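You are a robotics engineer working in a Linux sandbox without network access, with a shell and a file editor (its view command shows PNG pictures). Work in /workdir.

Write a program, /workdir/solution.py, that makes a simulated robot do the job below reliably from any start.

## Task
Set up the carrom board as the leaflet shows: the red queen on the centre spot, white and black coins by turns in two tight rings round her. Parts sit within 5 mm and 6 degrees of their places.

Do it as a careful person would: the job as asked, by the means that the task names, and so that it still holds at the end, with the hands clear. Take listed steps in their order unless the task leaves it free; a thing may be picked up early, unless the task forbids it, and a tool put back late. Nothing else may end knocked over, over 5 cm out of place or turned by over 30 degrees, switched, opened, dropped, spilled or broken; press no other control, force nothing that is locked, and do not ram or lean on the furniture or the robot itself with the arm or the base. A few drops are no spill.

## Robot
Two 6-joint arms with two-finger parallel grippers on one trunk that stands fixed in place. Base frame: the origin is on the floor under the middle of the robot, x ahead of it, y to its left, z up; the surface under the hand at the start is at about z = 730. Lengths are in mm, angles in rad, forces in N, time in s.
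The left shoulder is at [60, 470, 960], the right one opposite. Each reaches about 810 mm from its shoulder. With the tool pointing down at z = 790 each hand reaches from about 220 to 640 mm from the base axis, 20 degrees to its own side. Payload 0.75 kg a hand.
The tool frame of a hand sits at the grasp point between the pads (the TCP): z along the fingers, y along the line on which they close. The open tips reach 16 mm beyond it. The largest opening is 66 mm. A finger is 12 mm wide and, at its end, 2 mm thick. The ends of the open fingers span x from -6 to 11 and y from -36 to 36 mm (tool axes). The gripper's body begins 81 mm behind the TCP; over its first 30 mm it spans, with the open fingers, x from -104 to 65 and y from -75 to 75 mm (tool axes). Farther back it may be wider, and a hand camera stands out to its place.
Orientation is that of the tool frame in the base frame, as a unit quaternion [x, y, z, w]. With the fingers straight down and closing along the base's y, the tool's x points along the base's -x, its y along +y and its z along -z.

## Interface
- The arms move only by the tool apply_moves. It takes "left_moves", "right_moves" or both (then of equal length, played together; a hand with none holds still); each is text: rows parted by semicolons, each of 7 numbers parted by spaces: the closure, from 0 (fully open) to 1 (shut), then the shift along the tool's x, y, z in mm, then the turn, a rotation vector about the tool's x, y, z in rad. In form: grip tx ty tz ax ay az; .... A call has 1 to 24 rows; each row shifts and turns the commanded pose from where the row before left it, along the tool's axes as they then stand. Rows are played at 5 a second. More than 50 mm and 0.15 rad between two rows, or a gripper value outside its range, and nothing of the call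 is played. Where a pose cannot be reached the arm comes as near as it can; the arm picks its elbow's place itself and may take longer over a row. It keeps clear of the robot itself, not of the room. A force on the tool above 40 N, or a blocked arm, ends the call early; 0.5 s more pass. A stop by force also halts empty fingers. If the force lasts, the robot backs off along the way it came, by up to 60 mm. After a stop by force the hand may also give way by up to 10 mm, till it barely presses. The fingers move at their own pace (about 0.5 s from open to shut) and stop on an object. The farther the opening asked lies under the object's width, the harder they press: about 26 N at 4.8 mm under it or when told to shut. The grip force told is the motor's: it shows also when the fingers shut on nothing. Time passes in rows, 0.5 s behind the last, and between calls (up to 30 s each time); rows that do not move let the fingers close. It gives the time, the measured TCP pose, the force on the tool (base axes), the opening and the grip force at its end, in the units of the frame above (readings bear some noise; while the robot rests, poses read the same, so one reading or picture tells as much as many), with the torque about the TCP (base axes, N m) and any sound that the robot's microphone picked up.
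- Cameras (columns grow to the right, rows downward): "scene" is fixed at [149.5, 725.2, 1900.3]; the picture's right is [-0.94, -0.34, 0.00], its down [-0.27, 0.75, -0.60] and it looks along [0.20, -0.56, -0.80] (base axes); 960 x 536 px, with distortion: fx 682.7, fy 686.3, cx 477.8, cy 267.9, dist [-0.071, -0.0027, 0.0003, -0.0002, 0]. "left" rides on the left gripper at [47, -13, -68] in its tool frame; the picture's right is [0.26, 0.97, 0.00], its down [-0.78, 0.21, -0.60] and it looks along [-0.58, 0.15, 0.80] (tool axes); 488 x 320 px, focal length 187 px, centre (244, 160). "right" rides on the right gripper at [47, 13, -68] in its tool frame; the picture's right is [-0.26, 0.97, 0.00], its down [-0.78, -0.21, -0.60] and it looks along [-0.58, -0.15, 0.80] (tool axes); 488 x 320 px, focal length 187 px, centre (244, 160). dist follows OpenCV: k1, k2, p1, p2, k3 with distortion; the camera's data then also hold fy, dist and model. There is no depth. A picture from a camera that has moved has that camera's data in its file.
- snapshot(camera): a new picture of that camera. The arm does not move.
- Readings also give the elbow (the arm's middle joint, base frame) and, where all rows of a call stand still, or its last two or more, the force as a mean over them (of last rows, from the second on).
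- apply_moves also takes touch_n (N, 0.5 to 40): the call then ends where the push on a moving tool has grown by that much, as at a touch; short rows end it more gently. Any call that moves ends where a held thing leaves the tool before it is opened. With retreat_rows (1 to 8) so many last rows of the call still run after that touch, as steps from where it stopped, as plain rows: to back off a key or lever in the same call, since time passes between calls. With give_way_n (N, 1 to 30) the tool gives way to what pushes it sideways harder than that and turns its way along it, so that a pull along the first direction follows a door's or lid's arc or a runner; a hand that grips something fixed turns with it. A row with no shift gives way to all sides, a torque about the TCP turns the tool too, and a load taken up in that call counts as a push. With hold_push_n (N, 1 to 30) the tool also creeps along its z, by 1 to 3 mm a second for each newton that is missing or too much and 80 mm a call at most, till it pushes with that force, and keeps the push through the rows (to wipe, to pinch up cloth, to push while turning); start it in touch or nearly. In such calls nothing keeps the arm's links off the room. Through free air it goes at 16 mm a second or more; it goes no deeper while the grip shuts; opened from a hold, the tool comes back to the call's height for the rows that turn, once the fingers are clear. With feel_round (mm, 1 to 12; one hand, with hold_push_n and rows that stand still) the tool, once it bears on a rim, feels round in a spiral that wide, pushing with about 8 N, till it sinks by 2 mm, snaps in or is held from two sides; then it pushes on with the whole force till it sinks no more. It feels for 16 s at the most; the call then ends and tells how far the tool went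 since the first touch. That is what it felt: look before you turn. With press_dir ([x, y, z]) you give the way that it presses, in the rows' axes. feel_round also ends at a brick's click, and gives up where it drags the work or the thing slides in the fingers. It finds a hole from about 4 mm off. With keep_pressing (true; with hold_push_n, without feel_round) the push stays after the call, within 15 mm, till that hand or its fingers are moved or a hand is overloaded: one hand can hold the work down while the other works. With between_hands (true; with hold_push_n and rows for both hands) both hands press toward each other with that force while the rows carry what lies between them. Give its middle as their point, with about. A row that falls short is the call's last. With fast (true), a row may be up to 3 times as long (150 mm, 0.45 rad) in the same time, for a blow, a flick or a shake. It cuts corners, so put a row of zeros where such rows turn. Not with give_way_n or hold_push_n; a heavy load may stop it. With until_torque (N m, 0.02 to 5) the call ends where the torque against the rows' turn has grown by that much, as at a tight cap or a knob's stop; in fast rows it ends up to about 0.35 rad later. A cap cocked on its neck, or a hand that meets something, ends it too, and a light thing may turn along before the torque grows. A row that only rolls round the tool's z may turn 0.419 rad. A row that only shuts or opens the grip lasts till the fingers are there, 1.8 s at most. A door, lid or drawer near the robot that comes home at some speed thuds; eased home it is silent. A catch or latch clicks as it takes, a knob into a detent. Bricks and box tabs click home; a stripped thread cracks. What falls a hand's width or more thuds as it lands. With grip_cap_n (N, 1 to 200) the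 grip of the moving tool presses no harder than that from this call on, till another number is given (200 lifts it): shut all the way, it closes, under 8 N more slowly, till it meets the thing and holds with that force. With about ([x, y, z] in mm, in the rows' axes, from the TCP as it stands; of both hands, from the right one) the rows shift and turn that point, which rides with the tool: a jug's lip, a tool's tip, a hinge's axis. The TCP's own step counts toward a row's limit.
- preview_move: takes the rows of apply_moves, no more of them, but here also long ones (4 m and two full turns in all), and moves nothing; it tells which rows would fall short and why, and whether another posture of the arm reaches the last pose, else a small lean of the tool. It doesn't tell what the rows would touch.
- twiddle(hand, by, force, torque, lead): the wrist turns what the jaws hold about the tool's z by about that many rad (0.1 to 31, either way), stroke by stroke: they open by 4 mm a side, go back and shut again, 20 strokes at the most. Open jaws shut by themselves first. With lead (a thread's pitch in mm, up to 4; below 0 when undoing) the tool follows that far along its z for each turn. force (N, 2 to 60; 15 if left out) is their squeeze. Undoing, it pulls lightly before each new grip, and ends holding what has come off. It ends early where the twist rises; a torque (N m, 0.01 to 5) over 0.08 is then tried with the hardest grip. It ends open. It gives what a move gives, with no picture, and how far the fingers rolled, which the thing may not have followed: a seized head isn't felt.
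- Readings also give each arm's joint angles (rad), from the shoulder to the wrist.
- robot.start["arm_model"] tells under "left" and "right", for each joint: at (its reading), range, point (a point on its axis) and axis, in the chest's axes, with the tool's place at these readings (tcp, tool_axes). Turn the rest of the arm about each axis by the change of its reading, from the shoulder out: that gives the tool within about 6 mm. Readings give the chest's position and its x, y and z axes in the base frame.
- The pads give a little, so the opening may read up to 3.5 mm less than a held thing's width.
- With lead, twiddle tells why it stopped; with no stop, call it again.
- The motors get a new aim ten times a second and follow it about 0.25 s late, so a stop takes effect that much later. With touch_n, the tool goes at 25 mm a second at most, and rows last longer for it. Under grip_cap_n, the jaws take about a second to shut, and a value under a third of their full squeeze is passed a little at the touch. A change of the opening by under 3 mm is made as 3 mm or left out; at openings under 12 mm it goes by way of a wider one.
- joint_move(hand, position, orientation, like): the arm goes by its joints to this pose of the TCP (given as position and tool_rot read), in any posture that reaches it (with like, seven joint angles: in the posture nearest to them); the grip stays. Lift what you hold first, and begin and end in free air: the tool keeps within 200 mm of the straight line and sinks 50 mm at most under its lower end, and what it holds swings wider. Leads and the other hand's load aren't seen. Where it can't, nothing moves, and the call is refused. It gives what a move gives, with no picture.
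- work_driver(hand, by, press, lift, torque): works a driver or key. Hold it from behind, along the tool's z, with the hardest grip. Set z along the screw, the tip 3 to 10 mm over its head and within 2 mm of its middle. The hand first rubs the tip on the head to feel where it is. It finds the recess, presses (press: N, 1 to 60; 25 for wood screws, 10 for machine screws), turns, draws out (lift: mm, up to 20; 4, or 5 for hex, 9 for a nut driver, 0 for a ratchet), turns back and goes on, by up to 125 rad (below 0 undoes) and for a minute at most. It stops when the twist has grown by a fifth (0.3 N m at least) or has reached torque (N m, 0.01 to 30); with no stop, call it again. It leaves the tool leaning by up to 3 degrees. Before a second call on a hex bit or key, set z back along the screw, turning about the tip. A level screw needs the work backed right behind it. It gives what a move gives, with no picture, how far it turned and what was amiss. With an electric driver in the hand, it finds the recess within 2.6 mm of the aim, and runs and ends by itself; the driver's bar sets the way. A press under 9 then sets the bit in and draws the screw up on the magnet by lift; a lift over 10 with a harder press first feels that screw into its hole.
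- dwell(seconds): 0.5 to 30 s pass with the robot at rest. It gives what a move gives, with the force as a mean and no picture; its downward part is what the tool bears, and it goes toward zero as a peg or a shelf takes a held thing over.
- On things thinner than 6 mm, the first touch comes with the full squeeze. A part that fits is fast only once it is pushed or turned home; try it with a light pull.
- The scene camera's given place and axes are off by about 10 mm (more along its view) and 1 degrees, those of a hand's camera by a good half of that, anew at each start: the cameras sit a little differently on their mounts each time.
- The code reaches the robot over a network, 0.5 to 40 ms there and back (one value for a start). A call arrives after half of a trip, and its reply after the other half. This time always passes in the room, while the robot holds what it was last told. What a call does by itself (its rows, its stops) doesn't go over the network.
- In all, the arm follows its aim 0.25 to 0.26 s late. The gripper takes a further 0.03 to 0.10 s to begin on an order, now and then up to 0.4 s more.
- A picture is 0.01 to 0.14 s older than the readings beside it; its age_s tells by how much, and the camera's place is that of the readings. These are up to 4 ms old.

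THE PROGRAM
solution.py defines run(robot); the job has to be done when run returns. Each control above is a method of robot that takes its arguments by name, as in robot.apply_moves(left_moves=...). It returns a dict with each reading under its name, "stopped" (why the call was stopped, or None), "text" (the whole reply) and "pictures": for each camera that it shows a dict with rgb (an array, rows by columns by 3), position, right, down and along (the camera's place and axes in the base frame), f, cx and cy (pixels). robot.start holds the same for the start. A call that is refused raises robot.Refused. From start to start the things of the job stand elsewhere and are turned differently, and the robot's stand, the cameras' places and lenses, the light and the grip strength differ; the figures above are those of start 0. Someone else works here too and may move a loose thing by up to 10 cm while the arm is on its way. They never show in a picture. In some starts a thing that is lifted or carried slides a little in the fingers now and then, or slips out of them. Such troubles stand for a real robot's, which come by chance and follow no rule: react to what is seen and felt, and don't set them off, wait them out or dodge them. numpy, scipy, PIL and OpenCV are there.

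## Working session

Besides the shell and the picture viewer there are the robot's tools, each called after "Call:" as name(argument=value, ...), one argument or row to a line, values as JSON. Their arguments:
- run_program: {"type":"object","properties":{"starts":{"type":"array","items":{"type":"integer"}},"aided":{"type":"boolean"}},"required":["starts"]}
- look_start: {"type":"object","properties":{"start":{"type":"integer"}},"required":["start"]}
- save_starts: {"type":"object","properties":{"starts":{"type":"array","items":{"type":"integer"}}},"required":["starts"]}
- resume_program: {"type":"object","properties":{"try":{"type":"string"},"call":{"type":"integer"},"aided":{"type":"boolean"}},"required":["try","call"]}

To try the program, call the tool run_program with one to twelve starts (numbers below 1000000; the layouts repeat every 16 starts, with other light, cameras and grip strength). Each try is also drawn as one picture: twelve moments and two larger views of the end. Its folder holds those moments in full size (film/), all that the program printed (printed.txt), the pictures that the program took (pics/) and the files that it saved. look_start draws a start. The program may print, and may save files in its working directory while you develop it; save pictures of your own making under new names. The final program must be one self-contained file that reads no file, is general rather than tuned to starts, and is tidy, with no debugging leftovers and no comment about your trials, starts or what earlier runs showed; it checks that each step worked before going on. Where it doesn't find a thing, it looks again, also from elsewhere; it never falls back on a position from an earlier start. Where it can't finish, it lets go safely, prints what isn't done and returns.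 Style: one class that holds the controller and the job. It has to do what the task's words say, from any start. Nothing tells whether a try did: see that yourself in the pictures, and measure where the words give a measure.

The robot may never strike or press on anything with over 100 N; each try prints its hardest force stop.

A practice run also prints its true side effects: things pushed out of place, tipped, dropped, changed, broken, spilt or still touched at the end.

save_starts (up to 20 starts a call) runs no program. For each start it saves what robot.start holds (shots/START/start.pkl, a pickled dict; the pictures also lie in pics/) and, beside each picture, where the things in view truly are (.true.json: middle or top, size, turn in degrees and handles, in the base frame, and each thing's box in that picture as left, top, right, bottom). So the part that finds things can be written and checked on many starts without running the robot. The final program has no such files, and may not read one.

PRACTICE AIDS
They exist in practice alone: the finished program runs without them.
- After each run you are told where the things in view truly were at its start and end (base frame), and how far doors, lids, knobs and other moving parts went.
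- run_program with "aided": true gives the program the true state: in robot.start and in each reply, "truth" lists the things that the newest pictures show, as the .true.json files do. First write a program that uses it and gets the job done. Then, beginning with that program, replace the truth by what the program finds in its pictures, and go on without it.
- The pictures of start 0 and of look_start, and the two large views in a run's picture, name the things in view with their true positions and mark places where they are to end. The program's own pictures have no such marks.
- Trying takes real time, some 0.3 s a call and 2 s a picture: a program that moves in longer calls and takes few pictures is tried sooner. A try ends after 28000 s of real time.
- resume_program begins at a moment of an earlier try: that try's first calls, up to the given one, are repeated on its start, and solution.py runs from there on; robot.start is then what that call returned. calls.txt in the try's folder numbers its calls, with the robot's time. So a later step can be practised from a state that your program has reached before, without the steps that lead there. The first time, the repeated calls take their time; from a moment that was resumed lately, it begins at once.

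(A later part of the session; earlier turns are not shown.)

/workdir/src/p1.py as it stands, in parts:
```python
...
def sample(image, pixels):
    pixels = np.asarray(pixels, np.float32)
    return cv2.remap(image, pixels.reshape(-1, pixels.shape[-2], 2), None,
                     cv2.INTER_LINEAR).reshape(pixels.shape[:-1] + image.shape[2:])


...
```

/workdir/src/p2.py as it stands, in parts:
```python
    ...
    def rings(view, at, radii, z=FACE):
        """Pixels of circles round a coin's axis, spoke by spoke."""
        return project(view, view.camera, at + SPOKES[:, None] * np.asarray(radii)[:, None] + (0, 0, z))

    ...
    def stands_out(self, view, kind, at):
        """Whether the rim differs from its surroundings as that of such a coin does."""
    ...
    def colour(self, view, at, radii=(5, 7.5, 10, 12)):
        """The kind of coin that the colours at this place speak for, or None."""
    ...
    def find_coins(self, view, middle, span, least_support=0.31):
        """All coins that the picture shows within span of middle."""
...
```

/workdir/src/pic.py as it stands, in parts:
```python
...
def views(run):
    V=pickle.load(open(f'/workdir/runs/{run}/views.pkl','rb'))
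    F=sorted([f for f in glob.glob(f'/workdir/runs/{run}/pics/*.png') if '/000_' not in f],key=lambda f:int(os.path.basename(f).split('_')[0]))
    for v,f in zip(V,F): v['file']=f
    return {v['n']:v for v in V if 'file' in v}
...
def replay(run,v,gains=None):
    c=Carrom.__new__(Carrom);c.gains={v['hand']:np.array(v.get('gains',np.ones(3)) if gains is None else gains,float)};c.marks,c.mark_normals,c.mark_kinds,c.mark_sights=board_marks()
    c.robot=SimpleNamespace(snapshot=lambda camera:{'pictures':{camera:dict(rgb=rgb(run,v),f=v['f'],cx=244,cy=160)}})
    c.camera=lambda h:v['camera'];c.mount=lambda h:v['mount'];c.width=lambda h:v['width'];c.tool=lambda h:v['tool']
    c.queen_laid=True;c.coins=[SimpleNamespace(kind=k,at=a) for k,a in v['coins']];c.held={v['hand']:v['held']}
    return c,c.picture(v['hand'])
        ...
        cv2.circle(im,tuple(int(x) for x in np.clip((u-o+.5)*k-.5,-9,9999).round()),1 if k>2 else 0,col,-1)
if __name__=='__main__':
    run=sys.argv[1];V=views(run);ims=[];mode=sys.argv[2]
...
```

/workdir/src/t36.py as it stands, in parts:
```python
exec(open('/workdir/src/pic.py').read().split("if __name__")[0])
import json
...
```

Call:
run_program(
  starts=[163,136,197,137,153,101,57],
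)

```text
start 163: the program ran to its end; ended at 948 s after 746 calls; force stops 0; side effects: none; picture: runs/030_start163/film.png
truly, at the start (base frame, mm): carrom board middle [538.0, -97.0, 744.0], turned -90.0 degrees; red queen middle [550.0, 295.0, 740.0], turned -3.0 degrees; white carrom coin middle [345.0, 243.0, 740.0], turned -3.0 degrees; white carrom coin middle [396.0, 244.0, 740.0], turned -3.0 degrees; white carrom coin middle [449.0, 240.0, 740.0], turned -3.0 degrees; white carrom coin middle [496.0, 240.0, 740.0], turned -3.0 degrees; white carrom coin middle [549.0, 234.0, 740.0], turned -3.0 degrees; white carrom coin middle [350.0, 304.0, 740.0], turned -3.0 degrees; white carrom coin middle [402.0, 301.0, 740.0], turned -3.0 degrees; white carrom coin middle [450.0, 297.0, 740.0], turned -3.0 degrees; white carrom coin middle [501.0, 297.0, 740.0], turned -3.0 degrees; black carrom coin middle [327.0, -482.0, 740.0], turned -1.0 degrees; black carrom coin middle [381.0, -481.0, 740.0], turned -1.0 degrees; black carrom coin middle [431.0, -481.0, 740.0], turned -1.0 degrees; black carrom coin middle [479.0, -480.0, 740.0], turned -1.0 degrees; black carrom coin middle [529.0, -483.0, 740.0], turned -1.0 degrees
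truly, at the end (base frame, mm): carrom board middle [539.0, -95.0, 744.0], turned -90.0 degrees; red queen middle [539.0, -95.0, 748.0], turned -42.0 degrees; white carrom coin middle [570.0, -148.0, 748.0], turned -7.0 degrees; white carrom coin middle [525.0, -123.0, 748.0], turned -20.0 degrees; white carrom coin middle [570.0, -95.0, 748.0], turned -40.0 degrees; white carrom coin middle [600.0, -95.0, 748.0], turned -43.0 degrees; white carrom coin middle [510.0, -148.0, 748.0], turned -40.0 degrees; white carrom coin middle [478.0, -95.0, 748.0], turned -9.0 degrees; white carrom coin middle [524.0, -68.0, 748.0], turned -23.0 degrees; white carrom coin middle [509.0, -42.0, 748.0], turned -37.0 degrees; white carrom coin middle [570.0, -42.0, 748.0], turned -39.0 degrees; black carrom coin middle [555.0, -122.0, 748.0], turned 4.0 degrees; black carrom coin middle [587.0, -68.0, 748.0], turned 5.0 degrees; black carrom coin middle [492.0, -69.0, 748.0], turned 9.0 degrees; black carrom coin middle [540.0, -149.0, 748.0], turned -25.0 degrees; black carrom coin middle [554.0, -68.0, 748.0], turned 22.0 degrees
Beginning anew: a black coin is no longer where it was seen.
Beginning anew: a white coin is no longer where it was seen.
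Beginning anew: a black coin is no longer where it was seen.
Beginning anew: a black coin is no longer where it was seen.
The board is set up; no coin is more than 1.4 mm off.
calls 746 real 576 err w0.2 b1.3 b0.4 b1.4 w0.9 w0.9 w0.5 w0.5 r0.5 b0.9 b1.1 b0.3 b0.4 w1.0 w1.3 w0.1 b1.1 b0.1 w1.3 | search52 search56 recover105 recover291 recover426 recover673

start 136: the program ran to its end; ended at 898 s after 702 calls; force stops 0; side effects: none; picture: runs/030_start136/film.png
truly, at the start (base frame, mm): carrom board middle [588.0, -147.0, 744.0], turned -90.0 degrees; red queen middle [594.0, 253.0, 740.0], turned -6.0 degrees; white carrom coin middle [388.0, 210.0, 740.0], turned -6.0 degrees; white carrom coin middle [438.0, 209.0, 740.0], turned -6.0 degrees; white carrom coin middle [491.0, 203.0, 740.0], turned -6.0 degrees; white carrom coin middle [538.0, 201.0, 740.0], turned -6.0 degrees; white carrom coin middle [591.0, 192.0, 740.0], turned -6.0 degrees; white carrom coin middle [395.0, 271.0, 740.0], turned -6.0 degrees; white carrom coin middle [446.0, 266.0, 740.0], turned -6.0 degrees; white carrom coin middle [494.0, 260.0, 740.0], turned -6.0 degrees; white carrom coin middle [546.0, 258.0, 740.0], turned -6.0 degrees; black carrom coin middle [373.0, -541.0, 740.0], turned 2.0 degrees; black carrom coin middle [428.0, -537.0, 740.0], turned 2.0 degrees; black carrom coin middle [478.0, -535.0, 740.0], turned 2.0 degrees; black carrom coin middle [526.0, -531.0, 740.0], turned 2.0 degrees; black carrom coin middle [575.0, -531.0, 740.0], turned 2.0 degrees
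truly, at the end (base frame, mm): carrom board middle [590.0, -145.0, 744.0], turned -90.0 degrees; red queen middle [590.0, -145.0, 748.0], turned -42.0 degrees; white carrom coin middle [560.0, -198.0, 748.0], turned -6.0 degrees; white carrom coin middle [528.0, -146.0, 748.0], turned -30.0 degrees; white carrom coin middle [575.0, -118.0, 748.0], turned -24.0 degrees; white carrom coin middle [559.0, -92.0, 748.0], turned -29.0 degrees; white carrom coin middle [623.0, -92.0, 748.0], turned -39.0 degrees; white carrom coin middle [620.0, -199.0, 748.0], turned -14.0 degrees; white carrom coin middle [574.0, -172.0, 748.0], turned -23.0 degrees; white carrom coin middle [622.0, -145.0, 748.0], turned -29.0 degrees; white carrom coin middle [652.0, -144.0, 748.0], turned -42.0 degrees; black carrom coin middle [590.0, -198.0, 748.0], turned 19.0 degrees; black carrom coin middle [559.0, -144.0, 748.0], turned 24.0 degrees; black carrom coin middle [638.0, -171.0, 748.0], turned 33.0 degrees; black carrom coin middle [590.0, -92.0, 748.0], turned 38.0 degrees; black carrom coin middle [638.0, -118.0, 748.0], turned 35.0 degrees
Beginning anew: the right arm: stopped in row 6 (right hand): the held thing left the tool; the commanded pose is now the measured one.
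The board is set up; no coin is more than 2.3 mm off.
calls 702 real 555 err w2.1 b1.9 b0.7 b0.5 w0.9 w0.8 w1.1 w0.7 r0.7 b2.0 b0.5 b1.1 b2.3 w0.6 w1.0 w1.2 b0.4 b0.3 w0.3 | search52 search54 recover542

start 197: the program ran to its end; ended at 1066 s after 806 calls; force stops 0; side effects: none; picture: runs/030_start197/film.png
truly, at the start (base frame, mm): carrom board middle [540.0, -89.0, 744.0], turned -89.0 degrees; red queen middle [559.0, 295.0, 740.0], turned -5.0 degrees; white carrom coin middle [353.0, 250.0, 740.0], turned -5.0 degrees; white carrom coin middle [403.0, 249.0, 740.0], turned -5.0 degrees; white carrom coin middle [456.0, 244.0, 740.0], turned -5.0 degrees; white carrom coin middle [503.0, 242.0, 740.0], turned -5.0 degrees; white carrom coin middle [556.0, 234.0, 740.0], turned -5.0 degrees; white carrom coin middle [359.0, 311.0, 740.0], turned -5.0 degrees; white carrom coin middle [411.0, 306.0, 740.0], turned -5.0 degrees; white carrom coin middle [459.0, 301.0, 740.0], turned -5.0 degrees; white carrom coin middle [510.0, 299.0, 740.0], turned -5.0 degrees; black carrom coin middle [324.0, -482.0, 740.0], turned -2.0 degrees; black carrom coin middle [379.0, -482.0, 740.0], turned -2.0 degrees; black carrom coin middle [429.0, -483.0, 740.0], turned -2.0 degrees; black carrom coin middle [477.0, -482.0, 740.0], turned -2.0 degrees; black carrom coin middle [526.0, -485.0, 740.0], turned -2.0 degrees
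truly, at the end (base frame, mm): carrom board middle [541.0, -89.0, 744.0], turned -89.0 degrees; red queen middle [541.0, -88.0, 748.0], turned -53.0 degrees; white carrom coin middle [573.0, -141.0, 748.0], turned -11.0 degrees; white carrom coin middle [527.0, -116.0, 748.0], turned -22.0 degrees; white carrom coin middle [572.0, -89.0, 748.0], turned -36.0 degrees; white carrom coin middle [604.0, -88.0, 748.0], turned -44.0 degrees; white carrom coin middle [511.0, -142.0, 748.0], turned -42.0 degrees; white carrom coin middle [481.0, -88.0, 748.0], turned -23.0 degrees; white carrom coin middle [526.0, -61.0, 748.0], turned -26.0 degrees; white carrom coin middle [510.0, -35.0, 748.0], turned -36.0 degrees; white carrom coin middle [571.0, -35.0, 748.0], turned -43.0 degrees; black carrom coin middle [543.0, -141.0, 748.0], turned -7.0 degrees; black carrom coin middle [495.0, -116.0, 748.0], turned 8.0 degrees; black carrom coin middle [557.0, -115.0, 748.0], turned 8.0 degrees; black carrom coin middle [510.0, -90.0, 748.0], turned 12.0 degrees; black carrom coin middle [588.0, -114.0, 748.0], turned -37.0 degrees
Beginning anew: a white coin is no longer where it was seen.
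Beginning anew: a white coin is no longer where it was seen.
Beginning anew: a white coin is no longer where it was seen.
Beginning anew: a white coin is no longer where it was seen.
The board is set up; no coin is more than 2.2 mm off.
calls 806 real 639 err w0.4 b2.1 b0.6 b0.8 w0.9 w1.2 w0.5 w1.0 r0.6 b0.9 b2.2 b0.7 b0.5 w0.3 w1.2 w0.6 b0.5 b1.5 w0.3 | search52 search58 recover125 recover654 search659 recover683 search688 drag692 drag704 drag716 recover731 search736

start 137: the program ran to its end; ended at 971 s after 770 calls; force stops 0; side effects: none; picture: runs/030_start137/film.png
truly, at the start (base frame, mm): carrom board middle [638.0, -97.0, 744.0], turned -90.0 degrees; red queen middle [664.0, 314.0, 740.0], turned -12.0 degrees; white carrom coin middle [455.0, 295.0, 740.0], turned -12.0 degrees; white carrom coin middle [505.0, 288.0, 740.0], turned -12.0 degrees; white carrom coin middle [556.0, 276.0, 740.0], turned -12.0 degrees; white carrom coin middle [603.0, 268.0, 740.0], turned -12.0 degrees; white carrom coin middle [654.0, 253.0, 740.0], turned -12.0 degrees; white carrom coin middle [469.0, 355.0, 740.0], turned -12.0 degrees; white carrom coin middle [519.0, 344.0, 740.0], turned -12.0 degrees; white carrom coin middle [566.0, 332.0, 740.0], turned -12.0 degrees; white carrom coin middle [617.0, 324.0, 740.0], turned -12.0 degrees; black carrom coin middle [452.0, -516.0, 740.0], turned 8.0 degrees; black carrom coin middle [506.0, -506.0, 740.0], turned 8.0 degrees; black carrom coin middle [555.0, -498.0, 740.0], turned 8.0 degrees; black carrom coin middle [603.0, -489.0, 740.0], turned 8.0 degrees; black carrom coin middle [652.0, -484.0, 740.0], turned 8.0 degrees
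truly, at the end (base frame, mm): carrom board middle [639.0, -96.0, 744.0], turned -90.0 degrees; red queen middle [639.0, -95.0, 748.0], turned -46.0 degrees; white carrom coin middle [609.0, -151.0, 748.0], turned -23.0 degrees; white carrom coin middle [670.0, -149.0, 748.0], turned -30.0 degrees; white carrom coin middle [610.0, -42.0, 748.0], turned -38.0 degrees; white carrom coin middle [701.0, -96.0, 748.0], turned -61.0 degrees; white carrom coin middle [671.0, -44.0, 748.0], turned -62.0 degrees; white carrom coin middle [624.0, -69.0, 748.0], turned -32.0 degrees; white carrom coin middle [670.0, -97.0, 748.0], turned -50.0 degrees; white carrom coin middle [577.0, -97.0, 748.0], turned -36.0 degrees; white carrom coin middle [624.0, -124.0, 748.0], turned -52.0 degrees; black carrom coin middle [608.0, -95.0, 748.0], turned 32.0 degrees; black carrom coin middle [687.0, -124.0, 748.0], turned 25.0 degrees; black carrom coin middle [639.0, -150.0, 748.0], turned 38.0 degrees; black carrom coin middle [687.0, -70.0, 748.0], turned 21.0 degrees; black carrom coin middle [593.0, -123.0, 748.0], turned 56.0 degrees
The board is set up; no coin is more than 2.4 mm off.
calls 770 real 599 err w1.5 b1.3 b1.1 b1.7 w1.0 w2.4 w0.6 w1.3 r1.4 b2.2 b1.8 b1.3 b0.5 w0.7 w0.9 w0.8 b0.2 b0.2 w0.7 | search52 search54

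start 153: the program ran to its end; ended at 1150 s after 918 calls; force stops 0; side effects: none; picture: runs/030_start153/film.png
truly, at the start (base frame, mm): carrom board middle [638.0, -97.0, 744.0], turned -90.0 degrees; red queen middle [664.0, 314.0, 740.0], turned -12.0 degrees; white carrom coin middle [455.0, 295.0, 740.0], turned -12.0 degrees; white carrom coin middle [505.0, 288.0, 740.0], turned -12.0 degrees; white carrom coin middle [556.0, 276.0, 740.0], turned -12.0 degrees; white carrom coin middle [603.0, 268.0, 740.0], turned -12.0 degrees; white carrom coin middle [654.0, 253.0, 740.0], turned -12.0 degrees; white carrom coin middle [469.0, 355.0, 740.0], turned -12.0 degrees; white carrom coin middle [519.0, 344.0, 740.0], turned -12.0 degrees; white carrom coin middle [566.0, 332.0, 740.0], turned -12.0 degrees; white carrom coin middle [617.0, 324.0, 740.0], turned -12.0 degrees; black carrom coin middle [452.0, -516.0, 740.0], turned 8.0 degrees; black carrom coin middle [506.0, -506.0, 740.0], turned 8.0 degrees; black carrom coin middle [555.0, -498.0, 740.0], turned 8.0 degrees; black carrom coin middle [603.0, -489.0, 740.0], turned 8.0 degrees; black carrom coin middle [652.0, -484.0, 740.0], turned 8.0 degrees
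truly, at the end (base frame, mm): carrom board middle [641.0, -95.0, 744.0], turned -90.0 degrees; red queen middle [643.0, -96.0, 748.0], turned -54.0 degrees; white carrom coin middle [625.0, -122.0, 748.0], turned -15.0 degrees; white carrom coin middle [672.0, -148.0, 748.0], turned -34.0 degrees; white carrom coin middle [673.0, -96.0, 748.0], turned -47.0 degrees; white carrom coin middle [610.0, -42.0, 748.0], turned -48.0 degrees; white carrom coin middle [672.0, -41.0, 748.0], turned -59.0 degrees; white carrom coin middle [612.0, -149.0, 748.0], turned -23.0 degrees; white carrom coin middle [627.0, -69.0, 748.0], turned -37.0 degrees; white carrom coin middle [579.0, -95.0, 748.0], turned -41.0 degrees; white carrom coin middle [703.0, -97.0, 748.0], turned -74.0 degrees; black carrom coin middle [658.0, -122.0, 748.0], turned 28.0 degrees; black carrom coin middle [596.0, -70.0, 748.0], turned 32.0 degrees; black carrom coin middle [657.0, -68.0, 748.0], turned 27.0 degrees; black carrom coin middle [689.0, -66.0, 748.0], turned 21.0 degrees; black carrom coin middle [642.0, -148.0, 748.0], turned 43.0 degrees
Beginning anew: a white coin is no longer where it was seen.
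Beginning anew: a white coin is no longer where it was seen.
Beginning anew: a white coin is no longer where it was seen.
The board is set up; no coin is more than 3.5 mm off.
calls 918 real 703 err w1.0 b3.5 b0.6 b0.6 w1.5 w0.8 w1.6 w1.5 r1.8 b2.4 b1.6 b0.5 b1.2 w0.4 w0.7 w1.0 b1.0 b0.7 w1.4 | search52 search54 recover253 recover404 drag564 drag582 recover724 search729

start 101: the program ran to its end; ended at 911 s after 720 calls; force stops 0; side effects: none; picture: runs/030_start101/film.png
truly, at the start (base frame, mm): carrom board middle [540.0, -89.0, 744.0], turned -89.0 degrees; red queen middle [559.0, 295.0, 740.0], turned -5.0 degrees; white carrom coin middle [353.0, 250.0, 740.0], turned -5.0 degrees; white carrom coin middle [403.0, 249.0, 740.0], turned -5.0 degrees; white carrom coin middle [456.0, 244.0, 740.0], turned -5.0 degrees; white carrom coin middle [503.0, 242.0, 740.0], turned -5.0 degrees; white carrom coin middle [556.0, 234.0, 740.0], turned -5.0 degrees; white carrom coin middle [359.0, 311.0, 740.0], turned -5.0 degrees; white carrom coin middle [411.0, 306.0, 740.0], turned -5.0 degrees; white carrom coin middle [459.0, 301.0, 740.0], turned -5.0 degrees; white carrom coin middle [510.0, 299.0, 740.0], turned -5.0 degrees; black carrom coin middle [324.0, -482.0, 740.0], turned -2.0 degrees; black carrom coin middle [379.0, -482.0, 740.0], turned -2.0 degrees; black carrom coin middle [429.0, -483.0, 740.0], turned -2.0 degrees; black carrom coin middle [477.0, -482.0, 740.0], turned -2.0 degrees; black carrom coin middle [526.0, -485.0, 740.0], turned -2.0 degrees
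truly, at the end (base frame, mm): carrom board middle [542.0, -87.0, 744.0], turned -89.0 degrees; red queen middle [543.0, -88.0, 748.0], turned -50.0 degrees; white carrom coin middle [512.0, -141.0, 748.0], turned -9.0 degrees; white carrom coin middle [481.0, -89.0, 748.0], turned -9.0 degrees; white carrom coin middle [527.0, -61.0, 748.0], turned -34.0 degrees; white carrom coin middle [510.0, -34.0, 748.0], turned -39.0 degrees; white carrom coin middle [571.0, -32.0, 748.0], turned -43.0 degrees; white carrom coin middle [574.0, -140.0, 748.0], turned -26.0 degrees; white carrom coin middle [527.0, -114.0, 748.0], turned -24.0 degrees; white carrom coin middle [574.0, -87.0, 748.0], turned -37.0 degrees; white carrom coin middle [604.0, -87.0, 748.0], turned -43.0 degrees; black carrom coin middle [543.0, -140.0, 748.0], turned -2.0 degrees; black carrom coin middle [497.0, -115.0, 748.0], turned 10.0 degrees; black carrom coin middle [558.0, -113.0, 748.0], turned 9.0 degrees; black carrom coin middle [540.0, -33.0, 748.0], turned 15.0 degrees; black carrom coin middle [587.0, -59.0, 748.0], turned 18.0 degrees
The board is set up; no coin is more than 2.2 mm off.
calls 720 real 547 err w2.1 b1.7 b2.2 b1.1 w0.3 w1.4 w0.7 w0.8 r0.2 b0.9 b1.4 b0.9 b0.4 w0.1 w0.3 w0.7 b0.4 b0.5 w0.7 | search52 search58 drag125

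start 57: the program ran to its end; ended at 988 s after 766 calls; force stops 0; side effects: none; picture: runs/030_start57/film.png
truly, at the start (base frame, mm): carrom board middle [638.0, -97.0, 744.0], turned -90.0 degrees; red queen middle [665.0, 313.0, 740.0], turned -12.0 degrees; white carrom coin middle [455.0, 295.0, 740.0], turned -12.0 degrees; white carrom coin middle [505.0, 288.0, 740.0], turned -12.0 degrees; white carrom coin middle [556.0, 275.0, 740.0], turned -12.0 degrees; white carrom coin middle [603.0, 267.0, 740.0], turned -12.0 degrees; white carrom coin middle [654.0, 253.0, 740.0], turned -12.0 degrees; white carrom coin middle [469.0, 355.0, 740.0], turned -12.0 degrees; white carrom coin middle [519.0, 343.0, 740.0], turned -12.0 degrees; white carrom coin middle [566.0, 332.0, 740.0], turned -12.0 degrees; white carrom coin middle [617.0, 324.0, 740.0], turned -12.0 degrees; black carrom coin middle [452.0, -516.0, 740.0], turned 8.0 degrees; black carrom coin middle [506.0, -506.0, 740.0], turned 8.0 degrees; black carrom coin middle [555.0, -498.0, 740.0], turned 8.0 degrees; black carrom coin middle [602.0, -489.0, 740.0], turned 8.0 degrees; black carrom coin middle [652.0, -484.0, 740.0], turned 8.0 degrees
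truly, at the end (base frame, mm): carrom board middle [647.0, -89.0, 744.0], turned -90.0 degrees; white carrom coin middle [617.0, -143.0, 748.0], turned -40.0 degrees; white coin tray middle [560.0, 302.0, 737.0], turned -13.0 degrees; black coin tray middle [552.0, -469.0, 737.0], turned 9.0 degrees
Beginning anew: a black coin is no longer where it was seen.
The board is set up; no coin is more than 1.6 mm off.
calls 766 real 623 err w1.0 b1.0 b1.4 b0.6 w1.6 w1.3 w0.7 w1.1 r0.6 b1.0 b1.0 b0.5 b0.4 w0.8 w0.6 w0.9 b0.7 b0.0 w0.4 | search52 search56 recover666
```

View /workdir/runs/030_start57/film.png

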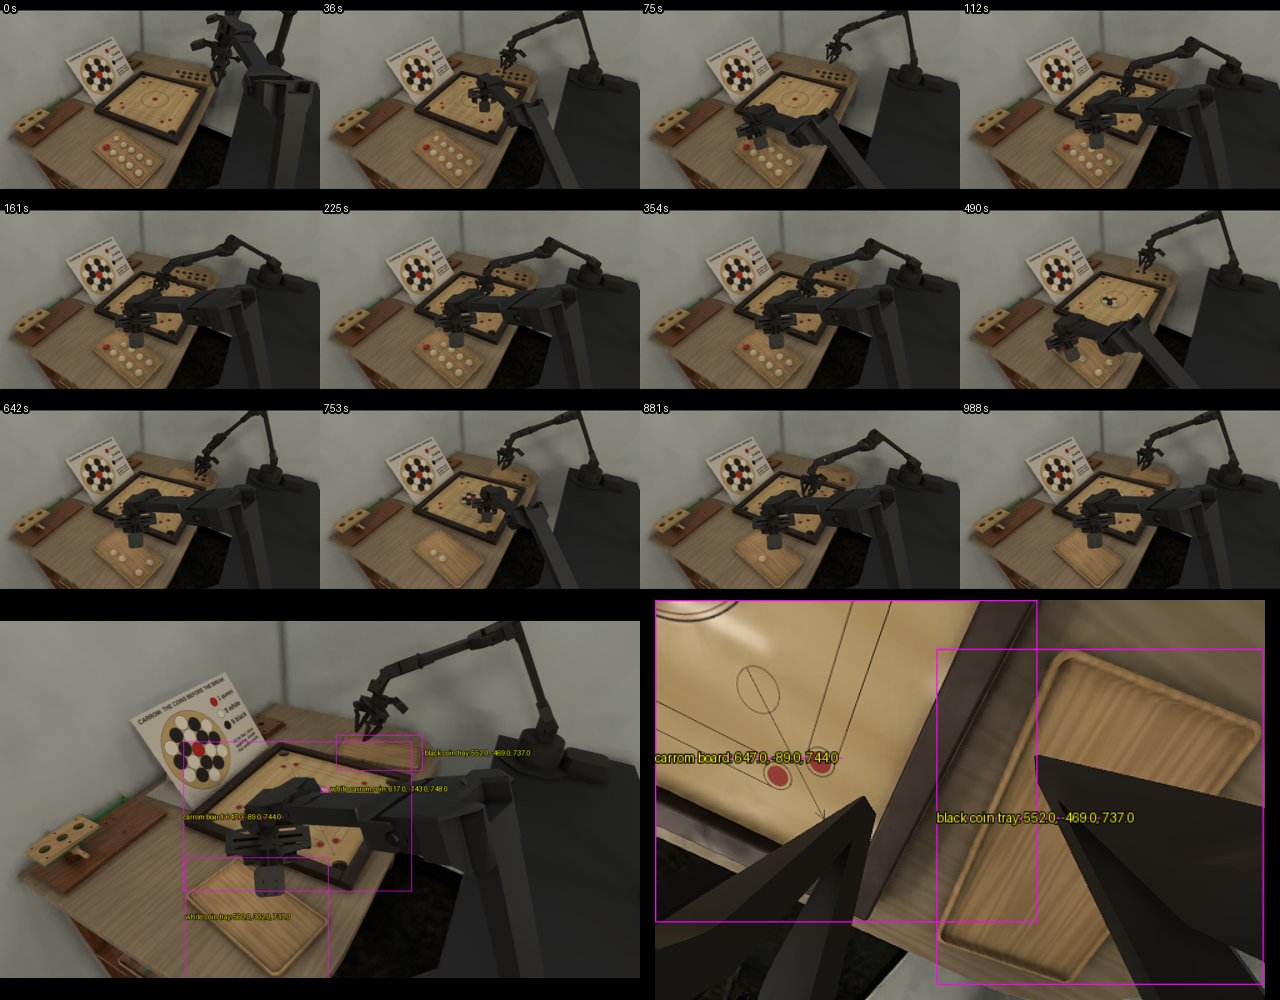

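```bash
cd /workdir/src; ls ../runs/030_start57 ../runs/030_start57/film; for r in 163 197 153; do echo == $r; grep -B4 RECOVER ../runs/030_start$r/log.txt | grep -v -E "drive" | cut -c1-150; done
```

```text
../runs/030_start57:
calls.txt
film
film.png
log.txt
pics
printed.txt
solution.py
views.pkl

../runs/030_start57/film:
00_0s.png
01_36s.png
02_75s.png
03_112s.png
04_161s.png
05_225s.png
06_354s.png
07_490s.png
08_642s.png
09_753s.png
10_881s.png
11_988s.png
== 163
103    look 0 heel [ -60.2 -330.   -10.3] [ 47.   18.8] corr [ 0.  0.  0.]
103      coin [ -58.8 -324.9  -13.5] rel [ 4.7  2.4 -3.2] sup 0.33
105    look 0 heel [ -59.4 -329.4  -10.6] [ 46.9  19. ] corr [ 0.  0.  0.]
105 RECOVER
--
288 PICK left white [-84.6 337.7 -10.6] [-66.7  18.9]  t 344.8 198
291    look 0 heel [-88.6 352.9  21.6] [-65.9  20.4] corr [ 0.  0.  0.]
291 RECOVER
--
424    look 0 heel [ -64.3 -387.6  -12.3] [ 38.7  18.5] corr [ 0.  0.  0.]
424      coin [ -62.5 -383.5  -14.3] rel [ 3.9  2.  -2. ] sup 0.72
426    look 0 heel [ -64.6 -387.8  -12.4] [ 38.5  18.4] corr [ 0.  0.  0.]
426 RECOVER
--
670 STATE w0.2 b1.3 b0.3 b1.5 w1.0 w0.9 w0.5 w0.7 r0.5 b0.9 b0.8 b0.3 b0.3 w0.9 w1.2 w0.2 b0.5 - - | loose bw
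670 PICK right black [ -60.9 -383.6  -16.8] [ 89.3  18.9]  t 842.6 506
673    look 0 heel [ -60.7 -400.4   15.4] [ 87.7  18.3] corr [ 0.  0.  0.]
673 RECOVER
== 197
123 STATE w0.3 b2.0 - - - - - - - - - - - - - - - - - | loose bbbbbbbbrwwwwwwwww
123 PICK right white [-87.7  -4.9   0. ] [ 70.3  18.9]  t 150.0 84
125    look 1 heel [-93.3 -19.6  29.7] [ 70.7  17.7] corr [-0.2 -0.  -0.3]
125 RECOVER
--
652 STATE w0.3 b2.1 b0.9 b1.0 w1.0 w1.1 w0.4 w1.0 r0.7 b0.8 b2.3 b0.9 b0.6 w0.3 w1.2 w0.5 b0.7 b1.3 - | loose w
652 PICK right white [   1.3 -425.1   -8.7] [ 30.2  18.9]  t 846.9 495
654    look 0 heel [ -12.4 -433.6   21.6] [ 29.2  20.3] corr [ 0.  0.  0.]
654 RECOVER
--
681      seen w-172.3,-158.1,-0(0.3)
681 PICK right white [-172.3 -158.1   -0. ] [ 85.1  18.9]  t 892.8 528
683    look 1 heel [-172.4 -172.7   30.7] [ 83.7  20.8] corr [-0.3  0.8  0.3]
683 RECOVER
--
728 STATE w0.4 b2.1 b0.8 b0.9 w0.9 w1.1 w0.4 w1.1 r0.7 b0.8 b2.2 b0.9 b0.3 w0.3 w1.5 w0.9 b0.5 b1.4 - | loose w
728 PICK right white [-283.7   -8.4   -8.3] [ 157.6   18.9]  t 943.8 563
731    look 1 heel [-268.7  -14.7   22.6] [ 156.5   18. ] corr [-1.3 -0.6 -1.1]
731 RECOVER
== 153
250      coin [ 47.9 -11.5   0.2] rel [32.4 -2.8  3.5] sup 0.93
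253    look 1 heel [ 43.9 -16.8   5.3] [ 37.3  39.4] corr [-0.2  0.2 -0.2]
253 RECOVER
--
401      coin [ 17.7 -19.3   0.3] rel [31.7 -1.4  3.4] sup 0.80
404    look 1 heel [ 17.5 -20.7   8.5] [ 48.9  32.7] corr [ 0.   0.5  0.4]
404 RECOVER
--
721 PICK left white [-70.4 429.1  -7.7] [-47.   18.9]  t 889.9 528
724    look 0 heel [-80.3 440.9  23.3] [-47.4  18.2] corr [ 0.  0.  0.]
724 RECOVER
```

```bash
cd /workdir/src; python3 - <<'EOF'
import cv2,numpy as np
a=cv2.imread('../runs/024_start56/film.png')[620:980,0:640]
b=cv2.imread('../start0/pics/000_scene.png')
print(b.shape)
a=cv2.resize(a[80:300,130:480],None,fx=3,fy=3,interpolation=cv2.INTER_CUBIC)
b=cv2.resize(b,(1050,int(1050*b.shape[0]/b.shape[1])))
cv2.imwrite('../tmp/b.png',np.vstack([a,b]))
EOF
python3 pic.py 030_start163 mo 103 105 291 424 426 673; cp ../tmp/a.png ../tmp/c.png
```

```text
(536, 960, 3)
```

View /workdir/tmp/b.png

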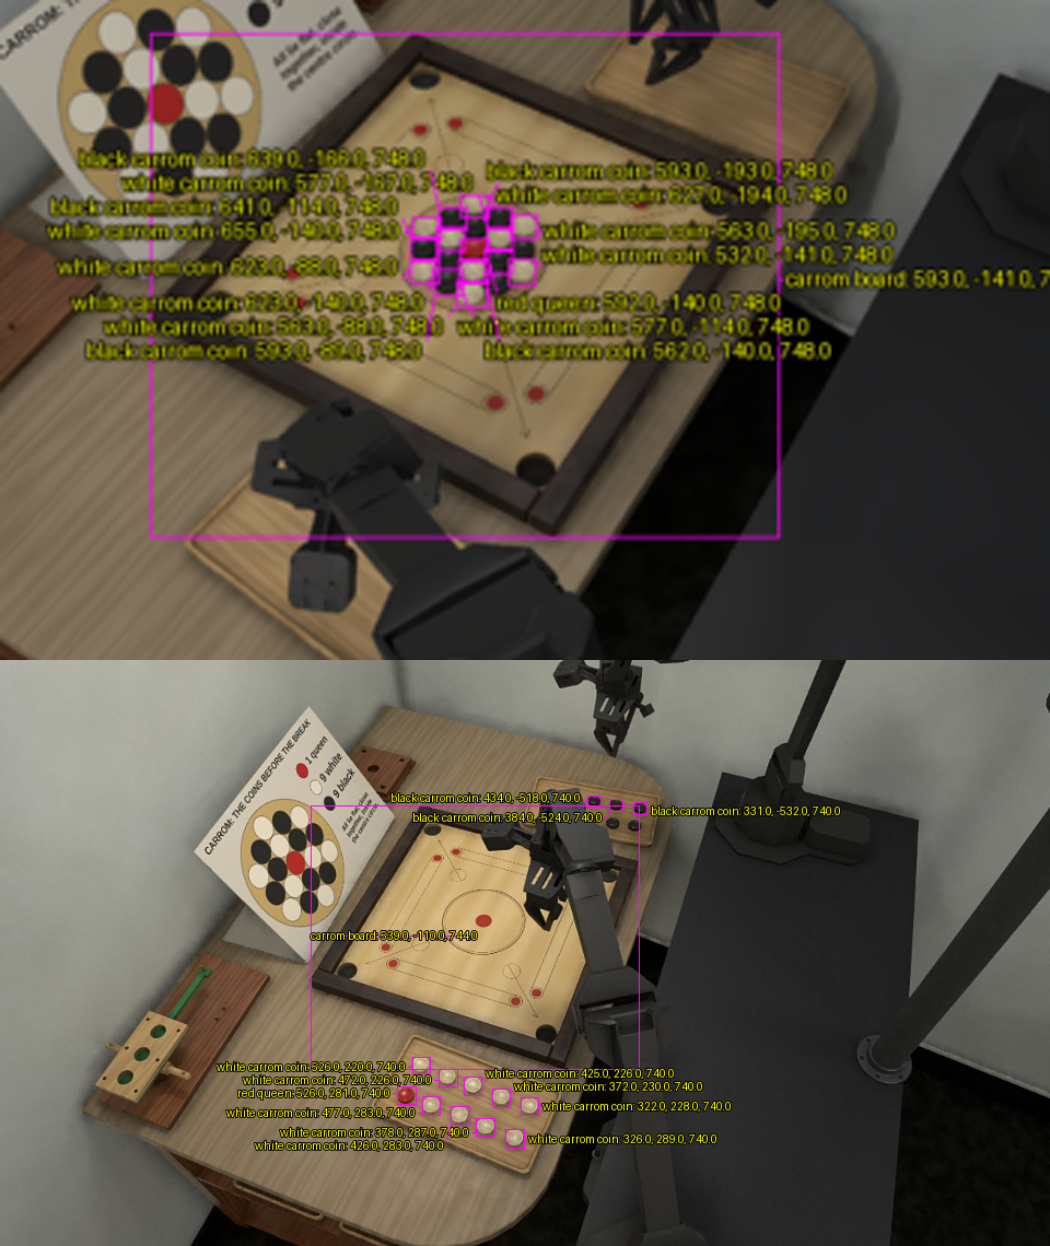

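View /workdir/tmp/c.png

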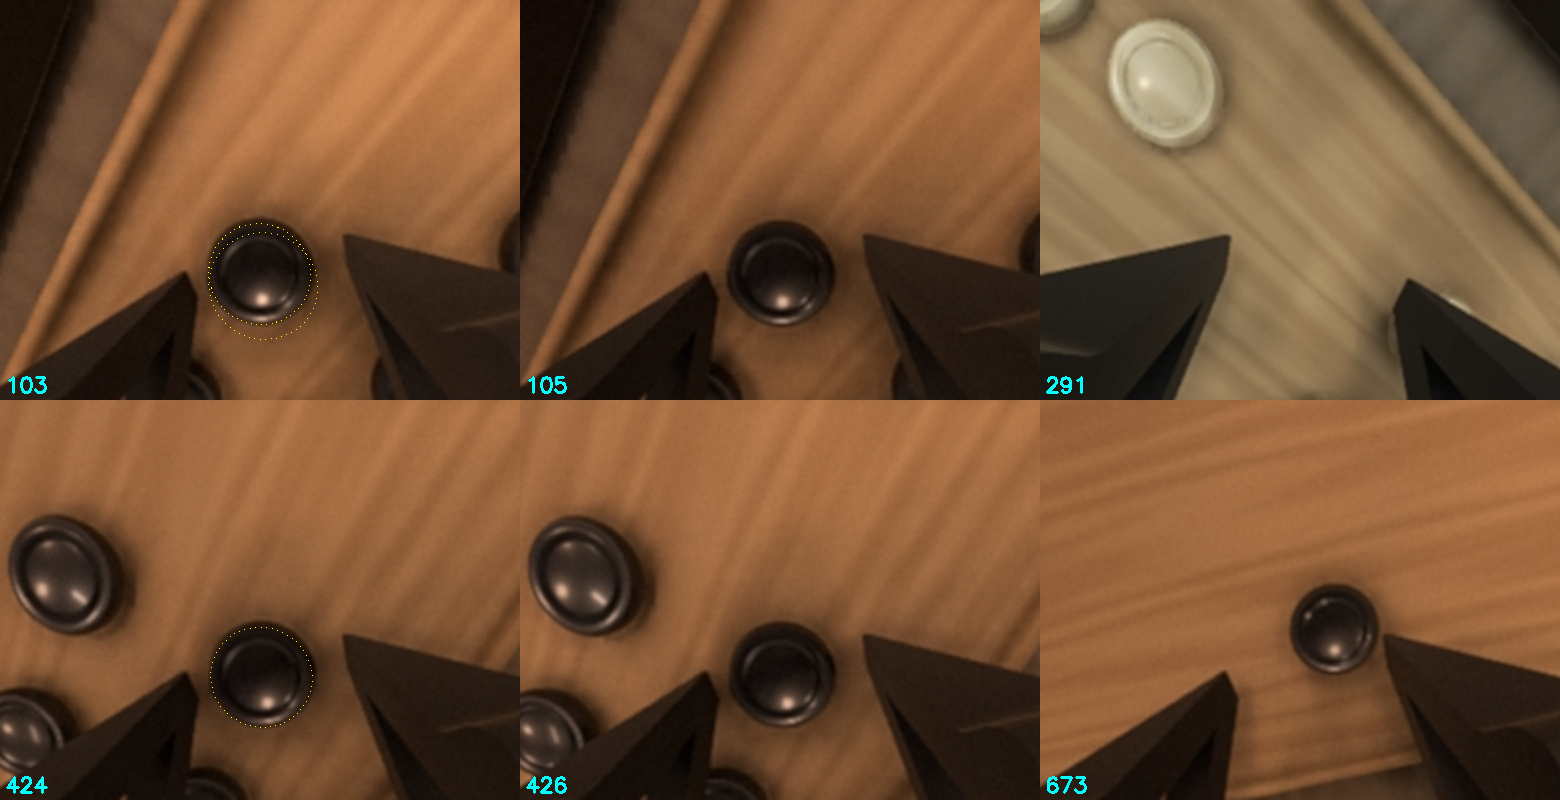

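```bash
cd /workdir/src; cat > t37.py <<'EOF'
exec(open('/workdir/src/pic.py').read().split("if __name__")[0])
run=sys.argv[1];V=views(run)
for n in map(int,sys.argv[2:]):
    v=V[n];c,view=replay(run,v);kind,at,_=v['refit']
    px=c.rings(view,at,(5,7.5,10,12));I=np.median(sample(view.image,px)[sample(view.clear,px)>.5],0)
    px=c.rings(view,at,(22,30,45,70,100),0);W=sample(view.image,px)[sample(view.clear,px)>.5]
    w=(W[:,0]>50)&(W[:,0]<1.7*W[:,1])&(W[:,0]>1.25*W[:,2])
    print(n,kind,v['gains'],'in',I,'B/R %.2f'%(I[2]/I[0]),'wood',np.median(W[w],0),w.mean().round(2),c.colour(view,at),c.stands_out(view,kind,at),[(f.kind,f.at-at,round(f.support,2)) for f in c.find_coins(view,at,14,0)])
EOF
python3 t37.py 030_start163 101 103 105 424 426 673;  python3 pic.py 030_start197 mo 125 654 681 683 731;cp ../tmp/a.png ../tmp/c.png; python3 pic.py 030_start153 mo 250 253 401 404 724; python3 -c "
import cv2,numpy as np
cv2.imwrite('../tmp/b.png',cv2.resize(np.vstack([cv2.imread('../tmp/c.png'),cv2.imread('../tmp/a.png')]),None,fx=.75,fy=.75,interpolation=cv2.INTER_AREA))"; grep -E "seen|PICK|SEARCH|DRAG" ../runs/030_start197/log.txt | awk '($1>=52&&$1<=125)||($1>=654&&$1<=790)' | cut -c1-200 | grep -v "seen $"
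```

```text
101 black [0.81 1.   1.17] in [28.57 25.68 24.36] B/R 0.85 wood [102.94  82.26  58.25] 0.92 black True [('black', array([-1.15,  0.53, -0.05]), np.float64(0.74))]
103 black [0.81 1.   1.17] in [30.01 26.39 24.86] B/R 0.83 wood [112.65  90.59  64.79] 0.91 black True [('black', array([ 0.55, -0.78,  0.46]), np.float64(0.73))]
105 black [0.81 1.   1.17] in [26.31 23.   20.92] B/R 0.80 wood [99.73 79.78 56.81] 0.91 None True []
424 black [0.81 1.   1.17] in [26.86 23.76 22.14] B/R 0.82 wood [104.72  85.04  61.73] 0.94 black True []
426 black [0.81 1.   1.17] in [27.19 23.84 21.4 ] B/R 0.79 wood [107.71  87.4   63.64] 0.94 None True []
673 black [0.81 1.   1.17] in [57.62 48.66 42.25] B/R 0.73 wood [128.25 102.94  73.37] 0.94 None False []
52 SEARCH black 0 [ -90. -350.    0.]
54      seen b-116.1,-333.3,-13(0.8) b-65.5,-335.1,-8(0.7) b-16.3,-397.1,-14(0.7) b-67.4,-393.0,-13(0.6) b-116.7,-393.7,-13(0.6) b-168.2,-330.0,-10(0.4) b-222.6,-391.5,-12(0.4) b-166.9,-391.8,-11(0.4)
56      seen b-65.1,-334.5,-11(0.7) b-116.2,-333.3,-13(0.7) b-67.4,-393.2,-13(0.6) b-116.2,-393.5,-11(0.4) b-168.3,-392.3,-13(0.4) b-167.9,-330.3,-10(0.3) w1.3,-425.1,-9(0.3) b-17.9,-397.2,-11(0.3)
58      seen b-165.8,-331.6,-11(0.7) b-112.7,-334.7,-11(0.7) b-214.9,-333.6,-13(0.6) b-164.9,-393.5,-14(0.6) b-63.7,-394.2,-13(0.5) b-221.0,-393.7,-15(0.5) b-62.6,-335.3,-10(0.5)
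58 SEARCH white 1 [-90. 350.   0.]
60      seen w-119.7,398.9,-10(1.0) w-70.9,393.1,-9(1.0) w-74.4,335.0,-7(0.9) w-27.1,333.0,-6(0.9) w-171.6,403.7,-9(0.8) r31.7,386.7,-11(0.8) w-127.8,341.0,-10(0.8) w-179.0,341.8,-10(0.8) w-18.9,391.1
60 PICK left white [-18.9 391.1  -8.5] [-52.2  18.9]  t 65.2 35
74 PICK right white [-136.    90.3    0. ] [ 75.9  18.9]  t 84.8 46
98      seen w30.5,53.4,0(0.5)
98 PICK right black [-112.7 -334.7  -11.3] [ 56.   18.9]  t 118.2 66
123      seen b47.5,28.2,-0(0.6) w30.5,53.5,0(0.6) w-87.7,-4.9,0(0.4)
123 PICK right white [-87.7  -4.9   0. ] [ 70.3  18.9]  t 150.0 84
659      seen r-0.1,0.3,0(1.0) w30.5,-0.3,-0(0.9) w-15.3,27.7,-0(0.9) w-30.7,54.5,0(0.9) w-61.3,1.3,0(0.8) w62.5,-0.3,0(0.8) w-15.0,-26.7,-0(0.8) b-31.1,-0.8,-0(0.7) b14.6,27.0,0(0.6) w30.7,53.5,-0(0.
659 SEARCH white 8 [   1.3 -425.1   -8.7]
675      seen w30.1,0.2,-0(0.9) r-0.5,0.5,-0(0.9) w31.0,-52.7,-0(0.8) w-15.4,-26.3,-0(0.7) w62.3,0.0,-0(0.7) b46.4,-25.6,-0(0.7) b14.9,-26.3,-0(0.7) b1.0,-52.7,-0(0.7)
681      seen w-172.3,-158.1,-0(0.3)
681 PICK right white [-172.3 -158.1   -0. ] [ 85.1  18.9]  t 892.8 528
688      seen w62.5,-0.3,-0(0.9) w-30.6,54.5,-0(0.9) r-0.1,0.5,0(0.9) w-15.4,27.6,-0(0.9) w30.6,-0.3,-0(0.9) w-61.3,1.1,0(0.8) w30.6,53.6,-0(0.7) b46.6,-25.9,0(0.7) b14.8,27.0,-0(0.7) w-15.1,-26.7,-0(
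688 SEARCH white 8 [-172.3 -158.1   -0. ]
692      seen w-283.7,-8.4,-8(0.3)
692 DRAG black [-46.2 -29.9   0. ] [-46.2 -26.7   0. ]
704      seen w30.5,-0.3,-0(0.9) w-30.7,54.5,-0(0.9) w-15.4,27.7,-0(0.9) r-0.2,0.7,0(0.8) w62.5,-0.3,-0(0.8) b46.5,-25.8,0(0.7) w-61.2,1.3,-0(0.7) b14.7,27.0,0(0.7) w-15.0,-26.6,-0(0.7) b-31.3,-0.8,-0
704 DRAG white [ 33.2 -55.3  -0. ] [ 30.8 -53.3   0. ]
716      seen r-0.3,0.6,0(0.9) w-15.4,27.6,-0(0.9) w62.5,-0.3,0(0.9) w30.6,-0.2,-0(0.9) w-30.7,54.4,-0(0.9) w-61.3,1.1,-0(0.8) w-15.1,-26.9,-0(0.8) b46.5,-26.0,-0(0.7) b14.6,27.0,0(0.7) b47.6,28.2,-0(
716 DRAG white [ 33.4 -55.4  -0. ] [ 30.8 -53.3   0. ]
728      seen r-0.3,0.7,0(0.9) w-15.4,27.8,-0(0.9) w-30.7,54.5,-0(0.9) w-61.4,1.5,0(0.9) w30.5,-0.2,0(0.8) w62.4,-0.3,-0(0.7) b14.6,27.0,-0(0.7) b46.5,-26.0,0(0.6) w-15.2,-26.5,-0(0.6) w30.5,53.6,0(0.
728 PICK right white [-283.7   -8.4   -8.3] [ 157.6   18.9]  t 943.8 563
736      seen w-15.4,27.6,-0(0.9) w-30.6,54.5,-0(0.9) r-0.2,0.5,0(0.9) w30.5,-0.3,-0(0.8) w62.5,-0.4,0(0.8) w-14.9,-26.7,-0(0.7) w30.7,53.5,0(0.7) w-61.2,1.3,0(0.7) b14.6,27.0,-0(0.7) b-31.1,-0.8,-0(0
736 SEARCH white 8 [-283.7   -8.4   -8.3]
742      seen w-30.1,54.3,-0(0.8) b-44.9,28.5,-0(0.5)
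750      seen w-30.5,54.4,0(0.9) w-61.2,1.2,0(0.8) w-15.1,27.4,-0(0.8) w30.8,53.5,-0(0.7) b15.0,26.8,-0(0.7) b-0.2,53.4,-0(0.6) w62.5,-0.3,-0(0.6) w30.8,-0.2,-0(0.6) b-44.7,27.9,-0(0.6) b46.6,-25.4,-0
762      seen w31.2,-52.7,-0(0.9) w30.2,0.1,-0(0.9) r-0.3,0.9,-0(0.9) w-14.8,-26.5,-0(0.7) w62.4,0.2,-0(0.7) b46.5,-25.7,-0(0.6) b1.0,-52.4,-0(0.6) b15.2,-26.1,-0(0.6)
766      seen w30.5,52.9,-0(0.9) w16.3,321.4,-8(0.8) w-30.6,54.0,-0(0.8) b-0.7,53.4,-0(0.6) b47.7,28.0,-0(0.5) b14.3,26.8,-0(0.5)
766 PICK left white [ 16.3 321.4  -8.4] [-53.   18.9]  t 1006.7 604
780 PICK right white [-135.4   89.7    0. ] [ 75.8  18.9]  t 1028.1 618
```

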